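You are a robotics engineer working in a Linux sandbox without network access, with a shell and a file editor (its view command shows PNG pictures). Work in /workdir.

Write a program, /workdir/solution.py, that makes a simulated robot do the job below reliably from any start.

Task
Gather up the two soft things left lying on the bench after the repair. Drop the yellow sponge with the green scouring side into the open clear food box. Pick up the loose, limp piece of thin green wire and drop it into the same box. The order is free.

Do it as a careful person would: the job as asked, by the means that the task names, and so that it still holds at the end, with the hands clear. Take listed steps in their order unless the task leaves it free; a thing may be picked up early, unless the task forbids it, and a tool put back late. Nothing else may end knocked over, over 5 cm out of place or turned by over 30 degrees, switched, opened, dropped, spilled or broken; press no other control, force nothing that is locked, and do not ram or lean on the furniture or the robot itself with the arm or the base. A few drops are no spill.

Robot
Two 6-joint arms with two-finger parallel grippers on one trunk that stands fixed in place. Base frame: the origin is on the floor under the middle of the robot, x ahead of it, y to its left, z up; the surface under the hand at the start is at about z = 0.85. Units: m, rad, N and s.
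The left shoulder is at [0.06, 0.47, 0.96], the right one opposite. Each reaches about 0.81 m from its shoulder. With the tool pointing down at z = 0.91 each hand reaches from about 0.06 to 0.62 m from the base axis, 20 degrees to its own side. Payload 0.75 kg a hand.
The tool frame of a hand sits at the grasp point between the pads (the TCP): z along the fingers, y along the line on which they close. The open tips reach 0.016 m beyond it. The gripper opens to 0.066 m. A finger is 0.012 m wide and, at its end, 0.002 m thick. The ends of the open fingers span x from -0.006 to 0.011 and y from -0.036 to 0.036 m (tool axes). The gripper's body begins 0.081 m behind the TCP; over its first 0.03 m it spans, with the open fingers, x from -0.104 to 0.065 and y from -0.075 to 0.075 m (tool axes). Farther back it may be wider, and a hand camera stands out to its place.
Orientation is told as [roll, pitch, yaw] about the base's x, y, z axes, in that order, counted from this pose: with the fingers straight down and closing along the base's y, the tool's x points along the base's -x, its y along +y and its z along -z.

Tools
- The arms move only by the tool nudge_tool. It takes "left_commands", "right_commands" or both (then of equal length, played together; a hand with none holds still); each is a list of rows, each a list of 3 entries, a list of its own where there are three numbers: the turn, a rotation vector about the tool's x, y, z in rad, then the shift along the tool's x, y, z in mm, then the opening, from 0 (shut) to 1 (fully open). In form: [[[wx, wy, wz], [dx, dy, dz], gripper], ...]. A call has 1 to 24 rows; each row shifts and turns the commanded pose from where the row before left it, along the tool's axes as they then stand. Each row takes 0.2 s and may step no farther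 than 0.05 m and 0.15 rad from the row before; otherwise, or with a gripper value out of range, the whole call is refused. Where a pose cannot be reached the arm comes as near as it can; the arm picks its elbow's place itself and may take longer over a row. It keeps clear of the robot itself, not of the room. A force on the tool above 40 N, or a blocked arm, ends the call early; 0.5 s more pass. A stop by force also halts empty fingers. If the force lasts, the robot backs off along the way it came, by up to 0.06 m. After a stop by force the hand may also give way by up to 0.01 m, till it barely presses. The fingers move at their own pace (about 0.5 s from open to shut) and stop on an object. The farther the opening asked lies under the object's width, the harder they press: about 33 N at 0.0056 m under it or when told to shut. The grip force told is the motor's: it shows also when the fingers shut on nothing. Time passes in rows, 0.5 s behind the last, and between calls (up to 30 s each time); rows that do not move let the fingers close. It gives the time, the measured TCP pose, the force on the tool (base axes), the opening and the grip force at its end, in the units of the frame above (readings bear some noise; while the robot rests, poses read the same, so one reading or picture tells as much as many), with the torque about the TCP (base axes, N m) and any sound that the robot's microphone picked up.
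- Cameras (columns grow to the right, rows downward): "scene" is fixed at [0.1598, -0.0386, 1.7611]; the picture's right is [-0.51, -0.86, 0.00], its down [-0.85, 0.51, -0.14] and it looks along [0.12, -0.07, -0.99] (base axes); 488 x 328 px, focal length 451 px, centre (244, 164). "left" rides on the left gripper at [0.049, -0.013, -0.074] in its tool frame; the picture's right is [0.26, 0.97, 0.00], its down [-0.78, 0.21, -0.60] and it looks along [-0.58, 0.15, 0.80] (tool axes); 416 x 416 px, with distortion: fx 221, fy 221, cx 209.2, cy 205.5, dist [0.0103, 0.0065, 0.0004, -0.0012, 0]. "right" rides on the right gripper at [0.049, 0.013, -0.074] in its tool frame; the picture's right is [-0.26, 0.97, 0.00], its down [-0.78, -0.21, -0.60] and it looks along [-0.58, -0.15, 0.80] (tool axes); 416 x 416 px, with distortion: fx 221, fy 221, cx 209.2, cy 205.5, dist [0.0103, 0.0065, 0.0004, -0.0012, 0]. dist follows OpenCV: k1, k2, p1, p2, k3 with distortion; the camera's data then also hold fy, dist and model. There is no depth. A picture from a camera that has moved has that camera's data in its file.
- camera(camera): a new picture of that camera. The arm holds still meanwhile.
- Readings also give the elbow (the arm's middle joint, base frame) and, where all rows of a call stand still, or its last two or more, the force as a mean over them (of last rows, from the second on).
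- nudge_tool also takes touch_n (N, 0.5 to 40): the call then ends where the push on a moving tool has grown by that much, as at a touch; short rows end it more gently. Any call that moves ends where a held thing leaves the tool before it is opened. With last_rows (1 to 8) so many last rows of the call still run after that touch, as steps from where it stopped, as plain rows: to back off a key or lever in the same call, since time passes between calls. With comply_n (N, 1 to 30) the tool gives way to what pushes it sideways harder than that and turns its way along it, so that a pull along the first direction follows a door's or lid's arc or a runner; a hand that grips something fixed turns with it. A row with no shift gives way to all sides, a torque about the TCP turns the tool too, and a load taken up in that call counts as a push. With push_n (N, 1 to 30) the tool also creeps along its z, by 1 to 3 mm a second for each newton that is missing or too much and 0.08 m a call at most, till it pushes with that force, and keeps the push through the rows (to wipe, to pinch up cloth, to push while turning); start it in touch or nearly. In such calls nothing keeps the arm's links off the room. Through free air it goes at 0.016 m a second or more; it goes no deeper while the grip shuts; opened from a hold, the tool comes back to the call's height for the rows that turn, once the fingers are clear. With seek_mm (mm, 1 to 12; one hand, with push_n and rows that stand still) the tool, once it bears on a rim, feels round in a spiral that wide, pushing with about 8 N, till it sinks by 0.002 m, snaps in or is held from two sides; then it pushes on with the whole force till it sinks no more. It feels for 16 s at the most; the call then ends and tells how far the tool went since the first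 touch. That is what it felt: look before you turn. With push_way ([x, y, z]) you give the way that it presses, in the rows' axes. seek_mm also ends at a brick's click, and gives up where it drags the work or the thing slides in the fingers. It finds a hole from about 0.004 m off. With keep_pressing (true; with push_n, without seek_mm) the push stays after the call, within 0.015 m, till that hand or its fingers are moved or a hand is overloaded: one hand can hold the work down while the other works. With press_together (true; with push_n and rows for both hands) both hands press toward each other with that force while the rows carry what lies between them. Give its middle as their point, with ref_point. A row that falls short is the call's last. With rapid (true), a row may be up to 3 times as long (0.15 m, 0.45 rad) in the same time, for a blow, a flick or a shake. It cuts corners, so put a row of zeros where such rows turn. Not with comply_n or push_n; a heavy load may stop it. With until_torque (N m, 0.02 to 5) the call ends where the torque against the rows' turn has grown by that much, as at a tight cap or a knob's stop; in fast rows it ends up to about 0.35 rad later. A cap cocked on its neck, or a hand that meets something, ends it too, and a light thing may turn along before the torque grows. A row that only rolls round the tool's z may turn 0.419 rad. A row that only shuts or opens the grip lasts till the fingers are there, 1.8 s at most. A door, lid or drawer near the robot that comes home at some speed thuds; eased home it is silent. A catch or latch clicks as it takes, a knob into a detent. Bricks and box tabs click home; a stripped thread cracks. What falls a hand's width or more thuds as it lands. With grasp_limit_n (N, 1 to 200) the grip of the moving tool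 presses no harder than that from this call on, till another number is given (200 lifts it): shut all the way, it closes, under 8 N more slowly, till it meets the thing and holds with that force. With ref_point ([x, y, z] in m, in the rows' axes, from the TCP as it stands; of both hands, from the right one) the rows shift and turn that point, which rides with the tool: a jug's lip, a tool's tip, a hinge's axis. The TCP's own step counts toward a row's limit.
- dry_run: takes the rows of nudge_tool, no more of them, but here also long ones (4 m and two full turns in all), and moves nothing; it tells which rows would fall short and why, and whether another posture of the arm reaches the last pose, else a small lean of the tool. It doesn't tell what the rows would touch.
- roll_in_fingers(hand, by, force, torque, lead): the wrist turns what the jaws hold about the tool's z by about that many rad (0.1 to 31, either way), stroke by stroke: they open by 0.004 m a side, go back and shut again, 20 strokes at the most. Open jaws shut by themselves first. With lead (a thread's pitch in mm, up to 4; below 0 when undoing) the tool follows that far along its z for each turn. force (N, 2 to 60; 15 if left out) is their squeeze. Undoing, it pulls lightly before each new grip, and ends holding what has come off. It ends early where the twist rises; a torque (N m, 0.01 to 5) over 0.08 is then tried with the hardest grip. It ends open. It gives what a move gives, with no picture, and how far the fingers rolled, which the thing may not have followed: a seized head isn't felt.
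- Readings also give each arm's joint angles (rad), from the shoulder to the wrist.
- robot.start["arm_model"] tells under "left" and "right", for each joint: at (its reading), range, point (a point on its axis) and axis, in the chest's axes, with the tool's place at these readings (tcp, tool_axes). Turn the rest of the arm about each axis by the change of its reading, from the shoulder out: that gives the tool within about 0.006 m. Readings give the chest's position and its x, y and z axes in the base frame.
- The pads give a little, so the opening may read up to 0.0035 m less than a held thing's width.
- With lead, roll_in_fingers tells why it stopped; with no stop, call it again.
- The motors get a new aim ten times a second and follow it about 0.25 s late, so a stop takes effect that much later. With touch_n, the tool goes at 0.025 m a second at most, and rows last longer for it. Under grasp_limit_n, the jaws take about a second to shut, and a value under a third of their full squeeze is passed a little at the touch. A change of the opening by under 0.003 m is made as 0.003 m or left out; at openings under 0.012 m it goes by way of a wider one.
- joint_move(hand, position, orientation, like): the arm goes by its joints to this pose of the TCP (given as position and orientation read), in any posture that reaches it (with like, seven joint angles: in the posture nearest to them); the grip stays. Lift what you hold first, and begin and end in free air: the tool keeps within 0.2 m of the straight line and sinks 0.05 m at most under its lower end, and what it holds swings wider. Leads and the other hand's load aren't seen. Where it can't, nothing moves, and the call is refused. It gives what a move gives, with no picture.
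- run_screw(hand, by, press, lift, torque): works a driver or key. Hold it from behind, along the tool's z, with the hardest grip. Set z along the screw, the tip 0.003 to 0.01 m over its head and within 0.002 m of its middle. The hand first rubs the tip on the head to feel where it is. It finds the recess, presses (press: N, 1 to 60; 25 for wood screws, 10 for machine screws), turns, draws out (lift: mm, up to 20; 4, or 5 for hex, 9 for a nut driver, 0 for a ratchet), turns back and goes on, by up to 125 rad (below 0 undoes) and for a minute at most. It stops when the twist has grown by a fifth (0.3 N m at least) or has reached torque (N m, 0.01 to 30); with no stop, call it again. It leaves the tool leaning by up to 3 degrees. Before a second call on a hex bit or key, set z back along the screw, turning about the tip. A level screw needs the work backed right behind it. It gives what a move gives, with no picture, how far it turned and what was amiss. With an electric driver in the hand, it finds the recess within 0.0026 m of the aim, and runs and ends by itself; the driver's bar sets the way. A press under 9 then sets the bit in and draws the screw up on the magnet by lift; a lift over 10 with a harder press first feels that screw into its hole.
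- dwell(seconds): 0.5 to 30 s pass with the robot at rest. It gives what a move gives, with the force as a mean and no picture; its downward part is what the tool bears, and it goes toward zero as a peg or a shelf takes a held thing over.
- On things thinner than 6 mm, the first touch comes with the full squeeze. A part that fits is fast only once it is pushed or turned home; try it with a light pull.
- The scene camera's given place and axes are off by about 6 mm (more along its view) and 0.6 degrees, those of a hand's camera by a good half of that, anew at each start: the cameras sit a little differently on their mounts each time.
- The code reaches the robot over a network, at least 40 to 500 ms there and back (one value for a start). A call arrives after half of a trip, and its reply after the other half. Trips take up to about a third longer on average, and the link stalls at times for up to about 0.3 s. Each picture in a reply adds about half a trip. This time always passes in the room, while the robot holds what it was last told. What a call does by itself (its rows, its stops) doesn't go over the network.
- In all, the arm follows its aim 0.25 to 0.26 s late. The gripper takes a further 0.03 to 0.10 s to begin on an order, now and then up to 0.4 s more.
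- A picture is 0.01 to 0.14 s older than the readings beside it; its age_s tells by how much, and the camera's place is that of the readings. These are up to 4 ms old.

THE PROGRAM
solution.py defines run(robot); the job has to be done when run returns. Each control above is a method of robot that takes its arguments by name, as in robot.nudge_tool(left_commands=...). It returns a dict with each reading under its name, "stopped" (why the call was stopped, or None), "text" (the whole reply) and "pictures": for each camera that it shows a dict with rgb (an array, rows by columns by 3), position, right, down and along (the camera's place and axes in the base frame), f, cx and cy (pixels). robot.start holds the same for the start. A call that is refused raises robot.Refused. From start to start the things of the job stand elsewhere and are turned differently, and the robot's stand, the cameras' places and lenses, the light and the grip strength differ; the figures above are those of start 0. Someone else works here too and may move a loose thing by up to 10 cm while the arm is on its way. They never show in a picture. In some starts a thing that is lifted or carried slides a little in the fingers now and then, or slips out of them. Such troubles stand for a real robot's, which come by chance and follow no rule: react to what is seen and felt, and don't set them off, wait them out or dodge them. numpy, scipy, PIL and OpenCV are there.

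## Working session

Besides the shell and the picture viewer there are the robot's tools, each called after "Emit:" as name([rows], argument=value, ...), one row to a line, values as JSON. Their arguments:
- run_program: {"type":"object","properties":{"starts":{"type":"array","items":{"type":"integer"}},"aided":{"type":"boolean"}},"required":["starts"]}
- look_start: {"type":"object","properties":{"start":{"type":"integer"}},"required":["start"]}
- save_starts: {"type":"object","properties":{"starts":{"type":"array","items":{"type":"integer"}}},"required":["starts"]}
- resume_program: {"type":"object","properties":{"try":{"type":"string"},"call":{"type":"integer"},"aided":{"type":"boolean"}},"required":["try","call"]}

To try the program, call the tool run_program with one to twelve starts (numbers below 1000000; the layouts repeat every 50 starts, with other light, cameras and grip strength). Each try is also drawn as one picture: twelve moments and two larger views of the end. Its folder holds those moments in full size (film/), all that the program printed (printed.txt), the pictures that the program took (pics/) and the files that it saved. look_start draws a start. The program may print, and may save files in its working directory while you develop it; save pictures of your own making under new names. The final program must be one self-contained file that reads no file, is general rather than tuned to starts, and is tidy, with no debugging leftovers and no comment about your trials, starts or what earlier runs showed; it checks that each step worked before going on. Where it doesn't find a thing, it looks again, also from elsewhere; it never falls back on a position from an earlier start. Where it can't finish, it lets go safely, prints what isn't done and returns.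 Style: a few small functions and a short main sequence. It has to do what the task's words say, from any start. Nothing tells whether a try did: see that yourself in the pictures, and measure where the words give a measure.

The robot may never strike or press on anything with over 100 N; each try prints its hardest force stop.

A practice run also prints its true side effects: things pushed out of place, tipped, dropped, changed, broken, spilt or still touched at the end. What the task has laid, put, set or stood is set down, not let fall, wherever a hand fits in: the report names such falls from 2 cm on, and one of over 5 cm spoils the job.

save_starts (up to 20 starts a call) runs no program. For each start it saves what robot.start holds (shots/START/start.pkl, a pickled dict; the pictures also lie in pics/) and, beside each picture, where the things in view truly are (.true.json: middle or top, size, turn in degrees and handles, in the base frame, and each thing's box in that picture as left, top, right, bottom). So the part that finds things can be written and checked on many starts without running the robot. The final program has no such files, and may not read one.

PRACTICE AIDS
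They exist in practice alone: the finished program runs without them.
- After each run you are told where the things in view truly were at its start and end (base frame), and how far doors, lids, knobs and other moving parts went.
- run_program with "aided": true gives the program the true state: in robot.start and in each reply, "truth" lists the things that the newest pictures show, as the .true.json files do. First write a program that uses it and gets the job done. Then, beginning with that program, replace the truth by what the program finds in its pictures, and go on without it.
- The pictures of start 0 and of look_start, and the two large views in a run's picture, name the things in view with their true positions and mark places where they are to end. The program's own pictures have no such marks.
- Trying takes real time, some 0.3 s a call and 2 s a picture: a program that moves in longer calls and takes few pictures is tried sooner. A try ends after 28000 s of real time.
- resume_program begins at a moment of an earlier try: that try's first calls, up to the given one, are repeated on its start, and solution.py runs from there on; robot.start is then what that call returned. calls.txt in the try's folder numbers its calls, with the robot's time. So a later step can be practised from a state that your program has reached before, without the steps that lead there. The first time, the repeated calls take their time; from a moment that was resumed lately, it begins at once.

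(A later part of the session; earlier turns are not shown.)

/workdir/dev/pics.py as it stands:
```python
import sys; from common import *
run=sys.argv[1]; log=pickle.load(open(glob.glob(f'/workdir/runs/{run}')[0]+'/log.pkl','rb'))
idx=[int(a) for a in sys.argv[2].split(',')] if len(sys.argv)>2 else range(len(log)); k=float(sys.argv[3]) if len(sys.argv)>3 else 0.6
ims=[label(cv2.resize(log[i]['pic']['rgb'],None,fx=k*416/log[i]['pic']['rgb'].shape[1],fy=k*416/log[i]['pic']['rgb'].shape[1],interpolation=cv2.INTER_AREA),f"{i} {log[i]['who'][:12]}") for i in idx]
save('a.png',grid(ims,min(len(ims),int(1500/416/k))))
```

```bash
cd /workdir/dev; awk '/PIC.*look_at<pick_sponge/{f=1} f{print} /set_opening<pick_sponge/{exit}' ../runs/042_start157/notes.txt | cut -c1-140; echo; awk '/PIC.*look_at<pick_sponge/{f=1} f{print} /set_opening<set_down.*gap 0.06/{n=1} n&&/park/{exit}' ../runs/042_start216/notes.txt | cut -c1-140; python3 pics.py 042_start157 11,13,14,17 0.85
```

```text
39 PIC 11 right look_at<pick_sponge
     find_sponge top[ 471 -347  879] yaw82.0 tilt[-0.1  0.6] h32 s0.95
40 t63.3 r straddle<pick_sponge [ 473.3 -349.4  945.8] [ 6  0 82] Fz -1.3 gap 0.0657 0.0  
41 PIC 12 right straddle<pick_sponge
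     find_sponge top[ 471 -350  878] yaw81.9 tilt[-1.6  0.7] h32 s0.94
42 t64.6 r straddle<pick_sponge [ 478.2 -345.6  938. ] [ 5 -2 82] Fz 6.1 gap 0.0657 0.0  
43 t65.5 r straddle<pick_sponge [ 475.3 -348.4  919. ] [ 6 -2 82] Fz 5.3 gap 0.0657 0.1  
44 PIC 13 right straddle<pick_sponge
     find_sponge top[ 471 -350  879] yaw81.9 tilt[-1.3  0.6] h32 s0.95
45 t67.0 r close_in<straddle [ 476.9 -348.5  902.7] [ 6 -2 82] Fz 5.2 gap 0.0657 0.2  
46 t67.9 r close_in<straddle [ 476.6 -348.6  898. ] [ 5 -2 82] Fz 5.3 gap 0.0657 0.1  
47 t68.8 r close_in<straddle [ 471.5 -349.2  896. ] [ 7 -2 82] Fz 2.6 gap 0.0657 0.1  
      TRUE sponge (0.47, -0.352, 0.866) 0.882
48 t69.8 r close_in<straddle [ 468.7 -348.4  896.2] [ 8 -2 82] Fz 0.0 gap 0.0657 0.0  
      TRUE sponge (0.467, -0.351, 0.866) 0.882
49 t70.7 r close_in<straddle [ 469.  -348.3  895.9] [ 7 -2 82] Fz 2.2 gap 0.0657 0.1  
50 t71.7 r close_in<straddle [ 470.9 -347.5  895.8] [ 7 -2 82] Fz 2.6 gap 0.0657 0.1  
51 t72.6 r close_in<straddle [ 471.4 -347.3  892.9] [ 7 -2 82] Fz 5.2 gap 0.0657 0.0  
52 t73.5 r close_in<straddle [ 470.5 -348.1  889.6] [ 7 -2 82] Fz 6.6 gap 0.0657 0.6  
      TRUE sponge (0.466, -0.351, 0.867) 0.883
53 t74.5 r close_in<straddle [ 469.9 -348.1  887.2] [ 7 -2 82] Fz 7.0 gap 0.0657 0.1  
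      TRUE sponge (0.466, -0.351, 0.867) 0.885
54 PIC 14 right edge_caught<pick_sponge
     find_sponge top[ 464 -349  881] yaw81.6 tilt[-1.1  4.8] h32 s0.84
55 t75.8 r close_in<pick_sponge [ 467.4 -347.3  878.3] [ 8 -2 82] Fz 7.9 gap 0.066 0.6  
      TRUE sponge (0.463, -0.351, 0.871) 0.893
56 t76.8 r close_in<pick_sponge [ 467.3 -347.1  874.7] [ 8 -2 82] Fz 7.3 gap 0.066 0.2  
      TRUE sponge (0.462, -0.351, 0.872) 0.897
57 t77.9 r set_opening<pick_sponge [ 467.1 -346.6  874. ] [ 8 -2 82] Fz 7.0 gap 0.0436 4.5  

70 PIC 20 right look_at<pick_sponge
     find_sponge top[ 559 -327  883] yaw85.5 tilt[-1.4  0.3] h32 s0.95
71 t118.3 r straddle<pick_sponge [ 561.  -327.4  944.5] [ 7 -1 86] Fz -5.4 gap 0.0653 0.1  
72 PIC 21 right straddle<pick_sponge
     find_sponge top[ 561 -333  882] yaw85.6 tilt[-3.5 -0.3] h32 s0.95
73 t119.9 r straddle<pick_sponge [ 565.6 -329.7  938.7] [ 7 -3 86] Fz 2.7 gap 0.0653 0.0  
74 t120.8 r straddle<pick_sponge [ 567.4 -331.4  922.3] [ 6 -4 85] Fz 5.9 gap 0.0653 0.1  
75 PIC 22 right straddle<pick_sponge
     find_sponge top[ 561 -334  882] yaw85.4 tilt[-4.1 -0.2] h32 s0.94
76 t122.5 r close_in<straddle [ 568.  -331.3  906. ] [ 6 -4 85] Fz 6.6 gap 0.0653 0.0  
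77 t123.4 r close_in<straddle [ 566.  -333.3  898.7] [ 7 -3 85] Fz 5.4 gap 0.0653 0.0  
78 t124.4 r close_in<straddle [ 565.5 -332.   897.8] [ 7 -3 85] Fz 1.6 gap 0.0653 0.1  
79 t125.3 r close_in<straddle [ 563.3 -331.9  897.2] [ 8 -3 85] Fz 1.8 gap 0.0653 0.0  
      TRUE sponge (0.561, -0.335, 0.866) 0.882
80 t126.2 r close_in<straddle [ 559.7 -332.   897.6] [ 9 -3 85] Fz -1.5 gap 0.0653 0.0  
      TRUE sponge (0.558, -0.335, 0.866) 0.882
81 t127.2 r close_in<straddle [ 559.8 -330.9  896.2] [ 9 -4 85] Fz -2.3 gap 0.0653 0.0  
      TRUE sponge (0.557, -0.334, 0.866) 0.882
82 t128.1 r close_in<straddle [ 561.  -330.5  895.4] [ 9 -4 85] Fz 5.5 gap 0.0653 0.1  
83 t129.1 r close_in<straddle [ 559.9 -330.7  889.9] [ 9 -4 85] Fz 5.4 gap 0.0657 0.3  
      TRUE sponge (0.557, -0.334, 0.867) 0.883
84 PIC 23 right edge_caught<pick_sponge
     find_sponge top[ 556 -333  883] yaw84.8 tilt[-4.2  1.7] h32 s0.89
85 t130.5 r close_in<pick_sponge [ 558.8 -330.6  883.5] [ 9 -4 85] Fz 7.3 gap 0.0657 0.1  
      TRUE sponge (0.556, -0.334, 0.867) 0.885
86 t131.4 r close_in<pick_sponge [ 557.9 -329.4  880.1] [ 9 -4 85] Fz 6.8 gap 0.0657 0.5  
87 t132.5 r close_in<pick_sponge [ 555.7 -327.7  874.6] [10 -5 85] Fz 3.8 gap 0.066 0.7  
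      TRUE sponge (0.55, -0.333, 0.875) 0.902
88 t133.6 r set_opening<pick_sponge [ 555.4 -327.8  872.2] [10 -4 85] Fz 2.5 gap 0.0416 0.4  
      TRUE sponge (0.55, -0.333, 0.883) 0.916
89 t134.8 r set_opening<pick_sponge [ 555.  -328.1  871.5] [10 -4 85] Fz -0.2 gap 0.0182 12.8  
      TRUE sponge (0.556, -0.333, 0.882) 0.916
90 t137.4 r rise<pick_sponge [ 557.5 -329.5  966.8] [ 3  1 86] Fz -8.5 gap 0.0188 12.7  
      TRUE sponge (0.558, -0.333, 0.979) 1.014
     free_spot [415.   0. 850.]
91 t142.2 r carry<set_down [4.118e+02 5.000e-01 9.820e+02] [-12 -14 127] Fz -2.2 gap 0.0188 12.2  
      TRUE sponge (0.415, -0.007, 0.989) 1.028
92 t144.0 r close_in<set_down [411.    2.6 930.7] [-12 -14 127] Fz 4.9 gap 0.0188 11.9  
      TRUE sponge (0.414, -0.005, 0.937) 0.977
93 t145.1 r close_in<set_down [409.8   1.4 918.2] [-12 -14 127] Fz 4.4 gap 0.0188 11.8  
      TRUE sponge (0.412, -0.006, 0.925) 0.965
94 t146.1 r close_in<set_down [411.6   3.2 916.8] [-13 -14 127] Fz 4.0 gap 0.0188 11.9  
      TRUE sponge (0.414, -0.004, 0.923) 0.964
95 t147.0 r close_in<set_down [411.4   1.9 912.7] [-13 -14 127] Fz 2.9 gap 0.0188 12.7  
      TRUE sponge (0.414, -0.005, 0.919) 0.959
96 t148.6 r set_opening<set_down [411.5   1.7 912.4] [-13 -14 127] Fz -0.5 gap 0.0436 0.1  
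      TRUE sponge (0.412, 0.001, 0.883) 0.915
97 t150.6 r rise<empty_hand [4.118e+02 8.000e-01 9.699e+02] [-14  -5 125] Fz -8.0 gap 0.0436 0.2  
98 PIC 24 right colour_at_tips<load_clings
     colour_at_tips [False  True]
99 t152.5 r load_clings<empty_hand [473.6   2.  993.3] [-30   6 125] Fz -4.7 gap 0.0436 0.0  
100 PIC 25 right colour_at_tips<load_clings
     colour_at_tips [False False]
101 t154.6 r load_clings<empty_hand [413.3   2.9 976.5] [-15  -5 125] Fz -2.8 gap 0.0436 0.1  
102 t158.5 r park<clear_away [ 240.9 -558.4 1092.5] [ 1  1 17] Fz -8.5 gap 0.0657 0.1  
103 t159.4 r park<clear_away [ 239.5 -560.  1094.4] [ 1  1 17] Fz -8.9 gap 0.0657 0.1  
104 PIC 26 scene look_from_above
     find_box top[572  70 907] yaw8.7 tilt[0. 0.] h60 s0.84
     find_wire None
     find_sponge top[404   2 913] yaw116.1 tilt[-0.  0.] h64 s0.80
105 t165.7 l look_at<inspect [516.6  90.8 998.2] [-13 -13   8] Fz -8.0 gap 0.066 0.1  
106 PIC 27 left look_at<inspect
     find_box top[585  71 911] yaw7.0 tilt[ 1.1 -1.6] h60 s0.95
107 t169.4 l look_at<pick_sponge [ 387.2   42.8 1008.7] [ -1  -5 -63] Fz -2.7 gap 0.066 0.0  
108 PIC 28 left look_at<pick_sponge
     find_sponge top[400   6 907] yaw114.8 tilt[2.3 4.4] h64 s0.75
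109 t172.2 l straddle<pick_sponge [395.9   8.8 954.4] [  9 -18 -66] Fz 2.7 gap 0.066 0.0  
110 PIC 29 left straddle<pick_sponge
     find_sponge top[405   2 907] yaw114.4 tilt[0.1 8.2] h64 s0.64
111 t173.7 l straddle<pick_sponge [393.7   5.5 966. ] [  9 -21 -67] Fz 2.5 gap 0.066 0.2  
112 t174.7 l straddle<pick_sponge [393.2   7.3 957.2] [  9 -21 -66] Fz 4.0 gap 0.066 0.0  
113 PIC 30 left straddle<pick_sponge
     find_sponge top[404   1 907] yaw114.8 tilt[-1.2  9.8] h64 s0.54
114 t176.3 l close_in<straddle [393.5   5.9 944.9] [ 10 -22 -67] Fz 4.3 gap 0.066 0.1  
115 t177.5 l close_in<straddle [395.7   8.6 938.2] [ 10 -22 -67] Fz 5.1 gap 0.066 0.0  
116 t178.4 l close_in<straddle [394.    7.4 934. ] [ 10 -23 -66] Fz 7.0 gap 0.066 0.0  
117 t179.4 l close_in<straddle [393.5   7.7 931.7] [ 10 -23 -66] Fz 5.5 gap 0.066 0.1  
118 t180.3 l close_in<straddle [393.8   7.2 930.5] [ 10 -23 -66] Fz 6.0 gap 0.066 0.0  
119 t181.3 l close_in<straddle [398.5  10.8 930.2] [ 12 -23 -67] Fz 3.1 gap 0.066 0.0  
120 t182.2 l close_in<straddle [400.7  10.1 925.5] [ 12 -23 -67] Fz 6.4 gap 0.066 0.0  
121 t183.1 l close_in<straddle [400.8  10.6 921.6] [ 12 -23 -67] Fz 6.1 gap 0.066 0.1  
122 t184.3 l close_in<pick_sponge [402.8   7.5 915.4] [ 13 -24 -68] Fz 6.3 gap 0.066 0.0  
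123 t185.2 l close_in<pick_sponge [405.3   7.  911.2] [ 13 -25 -68] Fz 5.9 gap 0.066 0.0  
124 t186.4 l set_opening<pick_sponge [405.3   8.1 908.1] [ 14 -25 -68] Fz 6.2 gap 0.0419 0.1  
125 t188.1 l set_opening<pick_sponge [405.3   9.5 906.9] [ 13 -24 -68] Fz 1.8 gap 0.0185 7.1 stopped in row 1 (left hand): the held thing le
      TRUE sponge (0.411, 0.002, 0.882) 0.915
126 t189.8 l rise<pick_sponge [404.9  10.3 976.7] [ 13 -23 -68] Fz -8.9 gap 0.0178 7.3  
      TRUE sponge (0.411, 0.004, 0.951) 0.984
127 t193.1 l carry<deliver [ 568.3   72.9 1036.6] [-10 -43   8] Fz -7.7 gap 0.0178 7.5  
      TRUE sponge (0.584, 0.067, 1.016) 1.061
128 PIC 31 scene look_from_above<deliver
     refine_box top[572  70 909] yaw9.1 tilt[0. 0.] h60 s0.65
129 t194.8 l close_in<drop_in [ 572.5   73.9 1018.5] [-10 -44   9] Fz 7.2 gap 0.0178 7.4  
      TRUE sponge (0.588, 0.068, 0.998) 1.044
130 t195.8 l close_in<drop_in [ 571.8   74.9 1005.9] [-10 -44   9] Fz 5.9 gap 0.0178 7.0  
      TRUE sponge (0.588, 0.069, 0.985) 1.031
131 t197.5 l close_in<drop_in [573.1  74.2 951.9] [-11 -44   9] Fz 6.4 gap 0.0178 7.0  
      TRUE sponge (0.589, 0.068, 0.932) 0.977
132 t198.7 l close_in<drop_in [572.2  74.3 933.5] [-10 -44   9] Fz 5.1 gap 0.0178 7.6  
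      TRUE sponge (0.588, 0.068, 0.913) 0.958
133 t199.6 l close_in<drop_in [572.   73.7 928.2] [-10 -44   9] Fz 4.8 gap 0.0178 7.5  
      TRUE sponge (0.588, 0.067, 0.908) 0.953
134 t202.0 l set_opening<drop_in [571.1  73.6 926.8] [-10 -43   9] Fz -2.3 gap 0.0436 0.0  
      TRUE sponge (0.594, 0.063, 0.887) 0.92
135 t203.6 l rise<empty_hand [570.9  73.3 971.4] [ -7 -41   7] Fz -8.4 gap 0.0436 0.1  
      TRUE sponge (0.585, 0.068, 0.923) 0.966
      TRUE green wire (0.595, 0.082, 0.855) 0.856
136 PIC 32 left colour_at_tips<load_clings
      TRUE sponge (0.585, 0.069, 0.924) 0.967
     colour_at_tips [ True  True]
137 t205.5 l load_clings<empty_hand [ 612.9   73.2 1030.3] [-12 -61  10] Fz -5.9 gap 0.0436 0.1  
      TRUE sponge (0.584, 0.074, 0.888) 0.922
      TRUE green wire (0.588, 0.08, 0.855) 0.855
138 PIC 33 left colour_at_tips<load_clings
      TRUE sponge (0.584, 0.074, 0.888) 0.921
     colour_at_tips [False False]
139 t207.4 l load_clings<empty_hand [573.4  72.7 981.4] [ -8 -43   7] Fz -0.6 gap 0.0436 0.1  
140 t209.6 l look_at<inspect [517.2  89.4 988.7] [-13 -13   8] Fz -8.1 gap 0.0657 0.0  
141 PIC 34 left look_at<inspect
     find_box top[585  71 912] yaw6.6 tilt[ 1.1 -1.7] h60 s0.82
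     sponge_is_in True
142 t214.4 l park<clear_away [ 240.4  562.2 1091.8] [ -2   0 -17] Fz -8.4 gap 0.0657 0.0  
143 t215.4 l park<clear_away [ 240.7  560.5 1093. ] [ -1   1 -17] Fz -6.9 gap 0.0657 0.1  
144 PIC 35 scene look_from_above
     find_box top[572  69 908] yaw8.6 tilt[0. 0.] h60 s0.88
     find_wire n68 mid[625  55 850] span105
     find_sponge top[572  70 883] yaw1.0 tilt[-0.  0.] h32 s0.83
```

View /workdir/view/a.png

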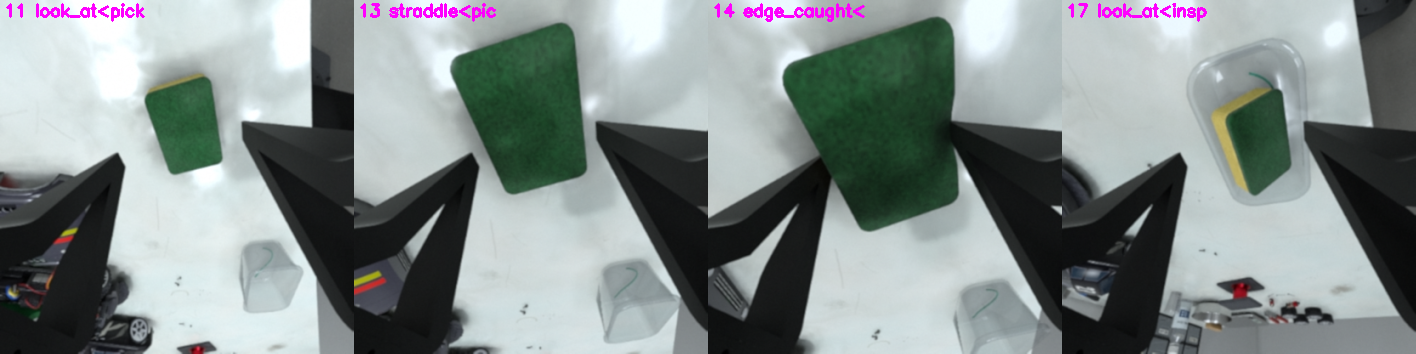

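```bash
cd /workdir/dev; cat build.sh; wc -l p1.py p2.py tail.py; cat p2.py
```

```text
cd /workdir/dev; cat p1.py p2.py > core.py; if [ "$1" = final ]; then cp core.py ../solution.py; else cat core.py tail.py $1 > ../solution.py; fi; python3 -c "import sys; sys.path.insert(0,'/workdir'); import solution"
  327 p1.py
  595 p2.py
   56 tail.py
  978 total


def sponge_corners(sponge):
    corners = np.mgrid[-0.5:1, -0.5:1, -1:1].reshape(3, -1).T * sponge.size
    return turn(sponge.yaw).apply(corners) + sponge.top


def beyond_rim(box, points):
    return outside(local(box, points), BOX_SIZE, BOX_CORNER)


def sponge_is_in(view, box):
    sponge = find_sponge(view)
    if sponge is None:
        return False
    middle = view.pivot + (box.tilt * sponge.tilt.inv()).apply(sponge_corners(sponge).mean(0) - view.pivot)
    return beyond_rim(box, middle) < -0.018 and middle[2] < box.top[2] - 0.008


def wire_is_in(view, box):
    for pixels in wire_strands(view):
        on_floor = beyond_rim(box, view.on_plane(pixels, box.top[2] - BOX_SIZE[2] + 0.004, box.tilt))
        at_rim = beyond_rim(box, view.on_plane(pixels, box.top[2], box.tilt))
        if np.median(on_floor) < -0.011 and np.minimum(on_floor, at_rim).max() < 0:
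            return True
    return False


def finger_corner(view, corner, other):
    """The pixel of the open fingertip's corner that should be at `corner`, or None if it is unclear."""
    corner, other = view.pixels(np.array([corner, other]))
    column, row = np.round(corner).astype(int) - 34
    inward = (other - corner) / norm(other - corner)
    window = cv2.resize(view.rgb[row:row + 68, column:column + 68], None, fx=4, fy=4)
    dark = window.mean(-1) < (np.percentile(window, 3) + np.percentile(window, 80)) / 2
    labels = cv2.connectedComponents((dark & (window[..., 1] - window[..., 0] < 0.06)).astype(np.uint8))[1]
    outer = 0 if inward[0] > 0 else -1
    finger = labels == 1 + np.argmax(np.bincount(labels[:, outer], minlength=2)[1:])
    if finger.mean() < 0.03 or finger[0].any() or finger[:, -1 - outer].any():
        return None
    pixels = (np.argwhere(finger)[:, ::-1] + 0.5) / 4 - 0.5 + [column, row]
    return pixels[np.argmax(pixels @ (inward - [0, 1.2]))]


def true_eye(view, corners, pixels):
    """Where the camera has to be to show the two corners at these pixels."""
    across = [np.eye(3) - np.outer(ray, ray) / (ray @ ray) for ray in view.rays(pixels)]
    eye = np.linalg.solve(sum(across), sum(a @ corner for a, corner in zip(across, corners)))
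    fits = norm(across[0] @ (eye - corners[0])) < 0.001 and norm(eye - view.origin) < 0.018
    return eye if fits else view.origin


# ---------------------------------------------------------------- moving

class Setback(Exception):
    """A step did not work; the attempt has to be made anew."""


def rotation_of(pose):
    return Rotation.from_euler("zxy", pose[3:]) * DOWN


def rotation_of_camera(picture):
    return Rotation.from_matrix(np.transpose([picture["right"], picture["down"], picture["along"]]))


def pitch_of(pose):
    """How far the tool leans about the line on which the fingers close."""
    return Rotation.from_euler("zxy", pose[3:]).as_euler("xyz")[1]


def tcp_of(pose):
    return pose[:3] + rotation_of(pose).apply(HAND_LENGTH * UP)


class Arm:
    """One arm. A pose is the wrist's position, the tool's yaw, and its lean about x and y."""

    def __init__(self, robot, side):
        self.robot, self.side = robot, side
        self.outward = 1 if side == "left" else -1
        self.shoulder = np.array([0.06, 0.47 * self.outward, 0.96])
        self.read(robot.start)
        self.aim, self.opening = self.pose, OPEN
        self.partner = self.pick_pose = self.pick_grip = None
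        picture = robot.start["pictures"][side]
        self.camera_offset = self.rotation.inv().apply(picture["position"] - self.position)
        self.camera_rotation = self.rotation.inv() * rotation_of_camera(picture)
        self.corner_pixels = [], []
        self.view_of(picture)

    def read(self, reply):
        self.position = np.array(reply[self.side + "_position"])
        self.rotation = Rotation.from_euler("xyz", reply[self.side + "_orientation"]) * DOWN
        self.pose = self.pose_of(self.position, self.rotation)
        self.joints = reply[self.side + "_joint angles"]
        self.gap, self.grip = reply[self.side + "_finger_gap"], reply[self.side + "_grasp_force"]

    def pose_of(self, position, rotation):
        yaw, *lean = (rotation * DOWN.inv()).as_euler("zxy")
        yaw = wrap(yaw + 0.6 * self.outward) - 0.6 * self.outward
        return np.r_[position - rotation.apply(HAND_LENGTH * UP), yaw, lean]

    def place(self, offset, tilt=LEVEL):
        """Where points given in the tool's axes are."""
        return self.position + (tilt * self.rotation).apply(offset)

    def distance(self, points):
        return norm((points - self.shoulder)[..., :2])

    def bearing(self, point):
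        return np.arctan2(*(point - self.shoulder)[1::-1])

    def holds(self):
        return self.grip > LEAST_GRIP and self.opening < OPEN

    def reach(self, point, heading, offset=(0, 0, 0), tilt=LEVEL, near=None, roll_cost=3, roll=0, pitch=0):
        """The pose nearest to this roll and pitch that brings `offset` (tool axes) to `point`, and its cost.

        The fingers close across `heading`, with the yaw nearest to `near` or to the arm's bearing.
        """
        near = self.bearing(point) if near is None else near
        rolls, pitches = np.radians(np.mgrid[-50:51, -50:51].reshape(2, -1))
        yaws = np.full_like(rolls, near + wrap(heading - near, np.pi))
        rotations = Rotation.from_euler("xyz", np.c_[rolls, pitches, yaws]) * DOWN
        positions, rotations = point - rotations.apply(offset), tilt.inv() * rotations
        lack = norm(positions - rotations.apply(HAND_LENGTH * UP) - self.shoulder) - ARM_LENGTH
        costs = (pitches - pitch) ** 2 + roll_cost * (rolls - roll) ** 2 + 1000 * lack.clip(0)
        best = np.argmin(costs)
        return self.pose_of(positions[best], rotations[best]), costs[best]

    def over(self, box):
        """The most upright pose for a drop into the box, and its cost."""
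        return self.reach(box.top + 0.06 * UP, box.yaw, FINGER_TIP)

    def drops_well(self, box):
        """Whether this arm is upright enough over the box, or the other one is not much better."""
        return self.over(box)[1] <= max(MOST_LEAN ** 2, 2 * self.partner.over(box)[1])

    def rows_to(self, aim, step, rest):
        """Even rows from the commanded pose to `aim`, with `rest` still ones after them."""
        change = aim - self.aim
        swing = norm(change[4:])
        count = 1 + int(max((norm(change[:3]) + HAND_LENGTH * swing) / step, (abs(change[3]) + swing) / 0.14))
        poses = [self.aim + change * min(1, k / count) for k in range(count + rest + 1)]
        return [[(rotation_of(a).inv() * rotation_of(b)).as_rotvec().tolist(),
                 (1000 * rotation_of(a).inv().apply(tcp_of(b) - tcp_of(a))).tolist(), self.opening / OPEN]
                for a, b in zip(poses, poses[1:])]

    def play(self, rows, **options):
        """Returns why the rows ended early, or None."""
        for first in range(0, len(rows), 24):
            reply = self.robot.nudge_tool(**{self.side + "_commands": rows[first:first + 24]}, **options)
            self.read(reply)
            if reply["stopped"] or "out of reach" in reply["text"]:
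                self.aim = self.pose
                return reply["stopped"] or f"the {self.side} arm fell short"
        return None

    def go(self, aim, step=0.03, rest=0, **options):
        """Moves the commanded pose to `aim`. A soft load may be reported lost while it is still held."""
        for _ in range(8):
            trouble = self.play(self.rows_to(aim, step, rest), **options)
            if trouble is None:
                self.aim = aim
                return
            if not ("left the tool" in trouble and self.holds()):
                break
        raise Setback(trouble)

    def close_in(self, point, offset, tilt=LEVEL, within=0.001):
        """Brings `offset` (tool axes) down to `point`.

        Shoulder and elbow stick when they reverse, so they only sink; the wrist steers.
        """
        for _ in range(8):
            x, y, z = point - self.place(offset, tilt)
            if np.hypot(x, y) < within and z > -0.002:
                return
            sink = min(0.75 * z, -0.002) if z <= -0.002 else 0
            self.go(self.aim + [0, 0, sink, 0, y / HAND_LENGTH, -x / HAND_LENGTH], 0.012)

    def set_opening(self, opening, rest=0, **options):
        self.opening = opening
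        self.play(self.rows_to(self.aim, 1, rest), **options)

    def rise(self, height=TRAVEL_HEIGHT):
        """Goes straight up to that height, leaning over where the arm gets too short."""
        if tcp_of(self.aim)[2] < height - 0.005:
            pose = self.aim + np.r_[(height - tcp_of(self.aim)[2]) * UP, 0, 0, 0]
            if norm(pose[:3] - self.shoulder) > ARM_LENGTH:
                pose = self.reach(tcp_of(pose), self.aim[3], near=self.aim[3], roll_cost=1)[0]
            self.go(pose, 0.02)

    def note_pick(self, grip):
        self.pick_pose, self.pick_grip = self.pose, grip

    def release_opening(self):
        return min(self.pick_grip + 0.028, OPEN)

    def return_to_pick(self):
        """Goes back down to just above where the last load was picked up."""
        if norm((self.pose - self.pick_pose)[:2]) > 0.04:
            self.rise()
            self.go(self.reach(np.r_[tcp_of(self.pick_pose)[:2], TRAVEL_HEIGHT], self.pick_pose[3],
                               near=self.pick_pose[3])[0])
        self.go(self.pick_pose + np.r_[RELEASE_HEIGHT * UP, 0, 0, 0], 0.015)

    def work_on_bench(self, *openings):
        """Feels for the bench, and sets these openings with the fingertips resting on it."""
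        self.go(self.aim, rest=8, push_n=3, grasp_limit_n=FULL_SQUEEZE)
        for opening in openings:
            self.set_opening(opening, rest=5, push_n=3)
        self.aim = np.r_[self.pose[:3] - 0.008 * UP, self.aim[3:]]

    def park(self):
        """Goes out of the scene camera's way; the move by joints sets the commanded pose exactly."""
        position, orientation = [0.24, 0.56 * self.outward, BENCH + 0.25], [0, 0, -0.3 * self.outward]
        if norm(self.position - position) > 0.05:
            self.rise()
            self.opening = OPEN
            self.go(self.pose_of(position, turn(orientation[2]) * DOWN), 0.04)
            self.read(self.robot.joint_move(hand=self.side, position=position, orientation=orientation,
                                            like=self.joints))

    def view_of(self, picture):
        """A picture of the hand camera, corrected by the open fingertips for how it sits on its mount."""
        self.rotation = rotation_of_camera(picture) * self.camera_rotation.inv()
        self.position = picture["position"] - self.rotation.apply(self.camera_offset)
        view, corners = View(picture, self.position), self.place(TIP_CORNERS)
        if self.gap > OPEN - 0.001 and self.position[2] > BENCH + 0.08:
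            for seen, corner, other in zip(self.corner_pixels, corners, corners[::-1]):
                pixel = finger_corner(view, corner, other)
                seen += [] if pixel is None else [pixel]
                seen.sort(key=lambda pixel: pixel[1])
        if all(self.corner_pixels):
            view.origin = true_eye(view, corners, [seen[len(seen) // 2] for seen in self.corner_pixels])
        return view

    def look(self):
        return self.view_of(self.robot.camera(camera=self.side)["pictures"][self.side])

    def look_at(self, point, heading, distance):
        """Brings the open hand over a point and takes a view from there."""
        self.rise()
        self.opening = OPEN
        self.go(self.reach(point, heading, (-0.22 * distance, 0, distance), roll_cost=1)[0])
        return self.look()


# ---------------------------------------------------------------- looking for things

def look_from_above(robot):
    return View(robot.camera(camera="scene")["pictures"]["scene"])


def search(name, find, arms):
    """Looks round the bench with the hands for what the scene camera does not show."""
    for arm in arms:
        for x, y in SEARCH_SPOTS:
            spot = np.array([x, y * arm.outward, BENCH])
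            found = find(arm.look_at(spot, arm.bearing(spot), 0.19))
            if found is not None:
                arm.park()
                return found
        arm.park()
    raise Setback(f"the {name} is not to be seen")


def inspect(arm, rough):
    """Looks into the box; returns the view and the box as this hand sees it in this posture."""
    for distance in (0.115, 0.14, 0.095):
        view = arm.look_at(rough.top, rough.yaw, distance)
        box = find_box(view, area_round(rough.top, 0.04))
        if box and abs(wrap(box.yaw - rough.yaw, np.pi)) < 0.15:
            return view, box._replace(yaw=arm.pose[3] + wrap(box.yaw - arm.pose[3], np.pi))
    raise Setback("the box is not where it was")


def colour_at_tips(arm, within=14):
    """For each fingertip, whether the sponge or the wire's blue-green shows within so many pixels of it."""
    view = arm.look()
    red, green, blue = cv2.split(view.rgb)
    wire = (green - red > 0.03 + 0.2 * green) & (blue - red > 0.015 + 0.1 * green)
    pixels = np.argwhere(sponge_mask(view) | wire)[:, None, ::-1]
    tips = [arm.place([FINGER_TIP + [x, y, 0] for x in (-0.006, 0, 0.006)]) for y in (-arm.gap / 2, arm.gap / 2)]
    return np.array([np.sum(norm(pixels - view.pixels(tip)).min(1) < within) > 10 for tip in tips])


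def load_clings(arm):
    """Whether something stays at a fingertip while the hand swings forward."""
    tips, aim = colour_at_tips(arm), arm.aim
    if tips.any():
        arm.go(aim - [0, 0, 0, 0, 0, 0.35], 0.02)
        tips &= colour_at_tips(arm)
        arm.go(aim, 0.02)
    return tips.any()


def free_spot(scene, box, arms, cell=0.005):
    """A place on the bare bench that both arms reach well."""
    grid = np.mgrid[0.15:0.6:cell, -0.3:0.3:cell, BENCH:1:1][..., 0].transpose(1, 2, 0)
    bare = scene.sample(cv2.erode(scene.rgb.min(-1), square(3)), grid) > 0.5
    bare[3:] &= bare[:-3].copy()    # more room toward the bench's near edge
    bare &= beyond_rim(box, grid.reshape(-1, 3)).reshape(bare.shape) > 0.01
    room = cell * cv2.distanceTransform(bare.astype(np.uint8), cv2.DIST_L2, 5)
    costs = np.max([arm.distance(grid) for arm in arms], axis=0) + 15 * (0.075 - room).clip(0)
    return grid[np.unravel_index(np.argmin(costs), costs.shape)]


# ---------------------------------------------------------------- picking up

def follow_sponge(view, sponge):
    """The sponge as this view shows it, if it shows it clearly, else as it was seen before."""
    seen = find_sponge(view)
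    if seen is None or seen.score < 0.75:
        return sponge
    if norm((seen.top - sponge.top)[:2]) > 0.02:
        raise Setback("the sponge has been moved")
    return seen


def straddle(arm, sponge, side, depth, pitch):
    """Brings the open fingertips down past the edges of the sponge, which is as wide as they are.

    The hand is slightly canted: the finger on `side` goes down first, by `depth`, and
    nudges the sponge along, so that the other one just clears its edge.
    """
    yaw = arm.pose[3] + wrap(sponge.yaw - arm.pose[3], np.pi)
    tip = FINGER_TIP + [0, side * OPEN / 2, 0]

    def beside(gap, height):
        top = (sponge.top[2] + BENCH + sponge.size[2]) / 2 + 0.008 * abs(arm.rotation.apply([1, 0, 0])[2])
        return np.r_[sponge.top[:2], top] + turn(yaw).apply([0, side * (OPEN / 2 + gap), height])

    def canted(height):
        return arm.reach(beside(0.003, height), yaw, tip, sponge.tilt, yaw, 30, -side * CANT, pitch)[0]

    arm.go(canted(0.05), 0.02)
    sponge = follow_sponge(arm.look(), sponge)
    for height in (0.035, 0.02):
        arm.go(arm.aim + canted(height) - arm.pose)
    sponge = follow_sponge(arm.look(), sponge)
    for gap, height in ((0.003, -depth), (-0.003, -depth), (-0.004, -0.014)):
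        arm.close_in(beside(gap, height), tip, sponge.tilt, 0.0015)
    return sponge


def edge_caught(arm, sponge):
    """Whether a finger is seen to dent or tip the flat-lying sponge; a far leaning hand cannot tell."""
    if sponge.size[1] < SPONGE_GRIPS[0] or norm(arm.pose[4:]) > 0.4:
        return False
    seen = find_sponge(arm.look())
    return seen is None or seen.score < 0.75 or (seen.tilt * sponge.tilt.inv()).magnitude() > 0.08


def pick_sponge(arm, sponge, box):
    """Grips the sponge across its width and lifts it; returns its corners in the tool's axes.

    If the hand will have to lean far over the box, it leans here too, so that the sponge lands flat.
    """
    expected, sponge = sponge, find_sponge(arm.look_at(sponge.top, sponge.yaw, 0.13))
    if sponge is None or norm((sponge.top - expected.top)[:2]) > 0.05:
        raise Setback("the sponge is not where it was")
    away = np.copysign(1, arm.rotation.apply([0, 1, 0]) @ (sponge.top - box.top))
    pitch = np.clip(pitch_of(arm.over(box)[0]) + MOST_SLOPE, -MOST_SLOPE, 0) if arm.drops_well(box) else 0
    for side, depth in ((away, 0.0035), (-away, 0.001), (away, 0.006)):
        sponge = straddle(arm, sponge, side, depth, pitch)
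        arm.note_pick(SPONGE_GRIPS[0])
        if not edge_caught(arm, sponge):
            break
    arm.close_in(arm.place((0, 0, 0.013)), (0, 0, 0), within=0.002)
    held = (sponge.tilt * arm.rotation).inv().apply(sponge_corners(sponge) - arm.position)
    for opening in SPONGE_GRIPS:
        if not arm.holds():
            arm.note_pick(opening)
            arm.set_opening(opening, grasp_limit_n=FULL_SQUEEZE)
    arm.rise()
    if not arm.holds():
        raise Setback("the fingers missed the sponge")
    return held - [0, held[:, 1].mean(), 0]


def stretch_of(wire, index):
    """The middle and the direction of the stretch of wire round one of its points."""
    around = wire[norm(wire - wire[index]) < 0.01]
    return around.mean(0), direction(around)


def wire_grasp(wire, box):
    """The stretch to pinch: near the wire's middle, and clear of the box."""
    farthest = norm(wire[:, None] - wire).max(1)
    return stretch_of(wire, np.argmin(farthest + 2 * (0.035 - beyond_rim(box, wire)).clip(0)))


def follow_wire(view, point):
    """The middle of the stretch of wire at the point; the point itself if a finger hides the wire there."""
    for pixels in wire_strands(view):
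        piece = view.on_plane(pixels, BENCH)
        if norm(piece - point).min() < 0.015:
            return stretch_of(piece, np.argmin(norm(piece - point)))[0]
    if view.sample(view.grey, point[None, None]) > 0.4:
        raise Setback("the wire has been moved")
    return point


def pick_wire(arm, wire, box):
    """Pinches the wire and lifts it; returns its points in the tool's axes."""
    point, heading = wire_grasp(wire, box)
    wire = find_wire(arm.look_at(point, heading, 0.14), area_round(point, 0.08))
    if wire is None or norm(wire - point).min() > 0.05:
        raise Setback("the wire is not where it was")
    point, heading = wire_grasp(wire, box)
    shape = turn(-heading).apply(wire - point) * [1, 0.5, 0]    # its bend will partly roll downward
    arm.opening = 0.016
    arm.go(arm.reach(point + 0.045 * UP, heading, FINGER_TIP, near=arm.pose[3])[0])
    for clearance in (0.014, 0.012):
        point = follow_wire(arm.look(), point)
        arm.close_in(point + clearance * UP, FINGER_TIP, within=0.002)
    arm.work_on_bench(0.005)
    arm.set_opening(0, grasp_limit_n=GENTLE_SQUEEZE)
    held = FINGER_TIP + (arm.rotation.inv() * turn(heading)).apply(shape)
    arm.note_pick(0)
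    arm.rise()
    if not colour_at_tips(arm, 30).any():
        raise Setback("the fingers missed the wire")
    return held


# ---------------------------------------------------------------- letting go

def hand_outline(opening):
    """Points on the fingers' flanks, the camera and the gripper's body, in the tool's axes."""
    back = np.linspace(0, 0.097, 25)
    flanks = [np.c_[x + widening * back, side * (opening / 2 + 0.003 + 0.4 * back), 0.016 - back]
              for side in (-1, 1) for x, widening in ((0.011, 0.2), (-0.006, -0.2))]
    body = [[x, y, -0.081] for x in (-0.104, 0, 0.065) for y in (-0.075, 0, 0.075)]
    return np.vstack(flanks + [body, [0.07, 0, -0.06]])


def depth_of(held, rotation):
    """How far the load or the fingers reach down below the load's middle."""
    return -rotation.apply(np.vstack([held, TIP_CORNERS]) - middle_of(held))[:, 2].min()


def carry(arm, held, point, heading, tilt=LEVEL):
    """Brings the load well clear above a point, with its length along `heading` and as level as it can be."""
    height = 0.07
    for _ in range(2):
        pose = arm.reach(point + height * UP, heading + direction(held), middle_of(held), tilt, heading,
                         pitch=pitch_of(arm.pick_pose))[0]
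        height = max(height, 0.04 + depth_of(held, rotation_of(pose)))
    arm.go(pose, 0.02)
    if not arm.holds():
        raise Setback("the load has slipped out of the fingers")


def set_down(arm, held, spot, heading):
    """Lays the load on the bench."""
    carry(arm, held, spot + 0.06 * UP, arm.bearing(spot) + wrap(heading - arm.bearing(spot), np.pi))
    arm.close_in(spot + (depth_of(held, arm.rotation) + RELEASE_HEIGHT) * UP, middle_of(held), within=0.006)
    arm.set_opening(arm.release_opening(), rest=2)


def drop_in(arm, held, box):
    """Lowers the load into the box as far as the opening hand fits, and lets it go."""
    opening, middle = arm.release_opening(), middle_of(held)
    hand = (turn(-box.yaw) * box.tilt * arm.rotation).apply(hand_outline(opening) - middle)
    over_rim = outside(hand, BOX_SIZE, BOX_CORNER) > -BOX_FLANGE
    lowest = max(0.004 - hand[over_rim, 2].min(), 0.025 - BOX_SIZE[2])
    for height in (depth_of(held, box.tilt * arm.rotation) + 0.01, lowest):
        arm.close_in(box.top + height * UP, middle, box.tilt, 0.002)
    arm.set_opening(opening, rest=2)
    if arm.gap < opening - 0.0008:      # fingers that bear on the rim would lift the box
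        arm.set_opening(arm.gap - 0.008)


def empty_hand(arm):
    """Leaves the hand raised and empty; returns whether it was empty already.

    What is still held is put back. What clings to a finger is stripped off by
    shutting and opening on the bench.
    """
    for attempt in range(5):
        arm.rise()
        if arm.pick_pose is None or not (arm.holds() or load_clings(arm)):
            arm.pick_pose = None
            return attempt == 0
        arm.return_to_pick()
        if arm.holds():
            arm.set_opening(arm.release_opening(), rest=2)
        else:
            arm.work_on_bench(arm.pick_grip, arm.release_opening())
    return False


# ---------------------------------------------------------------- the job

Item = namedtuple("Item", "name find middle pick is_in")
ITEMS = [Item("wire", find_wire, middle_of, pick_wire, wire_is_in),
         Item("sponge", find_sponge, lambda sponge: sponge.top, pick_sponge, sponge_is_in)]


def choose_arm(arms, place, scene, box):
    """The arm to pick up what lies at `place`. A thing is handed on only if that brings it nearer."""
    first, second = sorted(arms, key=lambda arm: 100 * max(arm.distance(place) - PICK_RANGE, 0)
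                           + min(arm.over(box)[1], 2))
    if first.drops_well(box) or second.distance(place) > second.distance(free_spot(scene, box, arms)) + 0.03:
        return first
    return second


def same_place(box, other):
    return norm((box.top - other.top)[:2]) < 0.008 and abs(wrap(box.yaw - other.yaw, np.pi)) < 0.1


def deliver(arm, held, scene, rough, box):
    """Drops the load in the box, following it if it is moved; returns where the scene shows the box.

    If only the other arm gets at the box, the load is laid down within its reach instead.
    """
    unmoved = False
    for _ in range(4):
        if not arm.drops_well(rough):
            spot = free_spot(scene, rough, [arm, arm.partner])
            set_down(arm, held, spot, arm.partner.bearing(spot))
            return None
        carry(arm, held, box.top, box.yaw, box.tilt)
        glimpse = refine_box(look_from_above(arm.robot), rough)
        if unmoved or (glimpse.score > 0.22 and same_place(glimpse, rough)):
            drop_in(arm, held, box)
            return rough
        carry(arm, held, box.top + [0, 0.2 * arm.outward, 0], box.yaw, box.tilt)
        seen = find_box(look_from_above(arm.robot), area_round(rough.top, 0.12))
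        if seen is None:
            break
        unmoved = same_place(seen, rough)
        shift, twist = np.r_[(seen.top - rough.top)[:2], 0], wrap(seen.yaw - rough.yaw, np.pi)
        box, rough = box._replace(top=box.top + shift, yaw=box.yaw + twist), seen
    raise Setback("the box is not where it was")


def astray(item, scene, box):
    """The thing, if the scene camera shows it outside the box."""
    thing = item.find(scene)
    return thing if thing is not None and beyond_rim(box, item.middle(thing)) > 0.005 else None


def fetch(item, arms, scene, rough):
    """One attempt at a thing; returns whether it is then seen in the box."""
    thing = astray(item, scene, rough)
    if thing is None:
        arm = min(arms, key=lambda arm: arm.over(rough)[1])
        if item.is_in(*inspect(arm, rough)):
            return True
        arm.park()
        thing = search(item.name, item.find, arms)
        if beyond_rim(rough, item.middle(thing)) < -0.015:
            raise Setback(f"the {item.name} is in the box, but not well in")
    arm = choose_arm(arms, item.middle(thing), scene, rough)
    box = inspect(arm, rough)[1] if arm.drops_well(rough) else rough
    rough = deliver(arm, item.pick(arm, thing, box), scene, rough, box)
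    return empty_hand(arm) and rough is not None and item.is_in(*inspect(arm, rough))


def clear_away(arms):
    for arm in arms:
        with suppress(Setback, arm.robot.Refused):
            empty_hand(arm)
        for _ in range(3):
            with suppress(Setback, arm.robot.Refused):
                arm.park()


def run(robot):
    arms = right, left = Arm(robot, "right"), Arm(robot, "left")
    right.partner, left.partner = left, right
    left_out, tries = list(ITEMS), dict.fromkeys(ITEMS, 0)
    for _ in range(ATTEMPTS):
        try:
            clear_away(arms)
            scene = look_from_above(robot)
            box = find_box(scene) or search("box", find_box, arms)
            left_out = [item for item in ITEMS if item in left_out or astray(item, scene, box) is not None]
            if not left_out:
                break
            item = min(left_out, key=lambda item: tries[item] // PATIENCE)
            tries[item] += 1
            if fetch(item, arms, scene, box):
                left_out.remove(item)
        except (Setback, robot.Refused) as setback:
            print("Starting over:", setback)
    clear_away(arms)
    for item in left_out:
        print(f"Not done: the {item.name} was not seen in the box.")
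```

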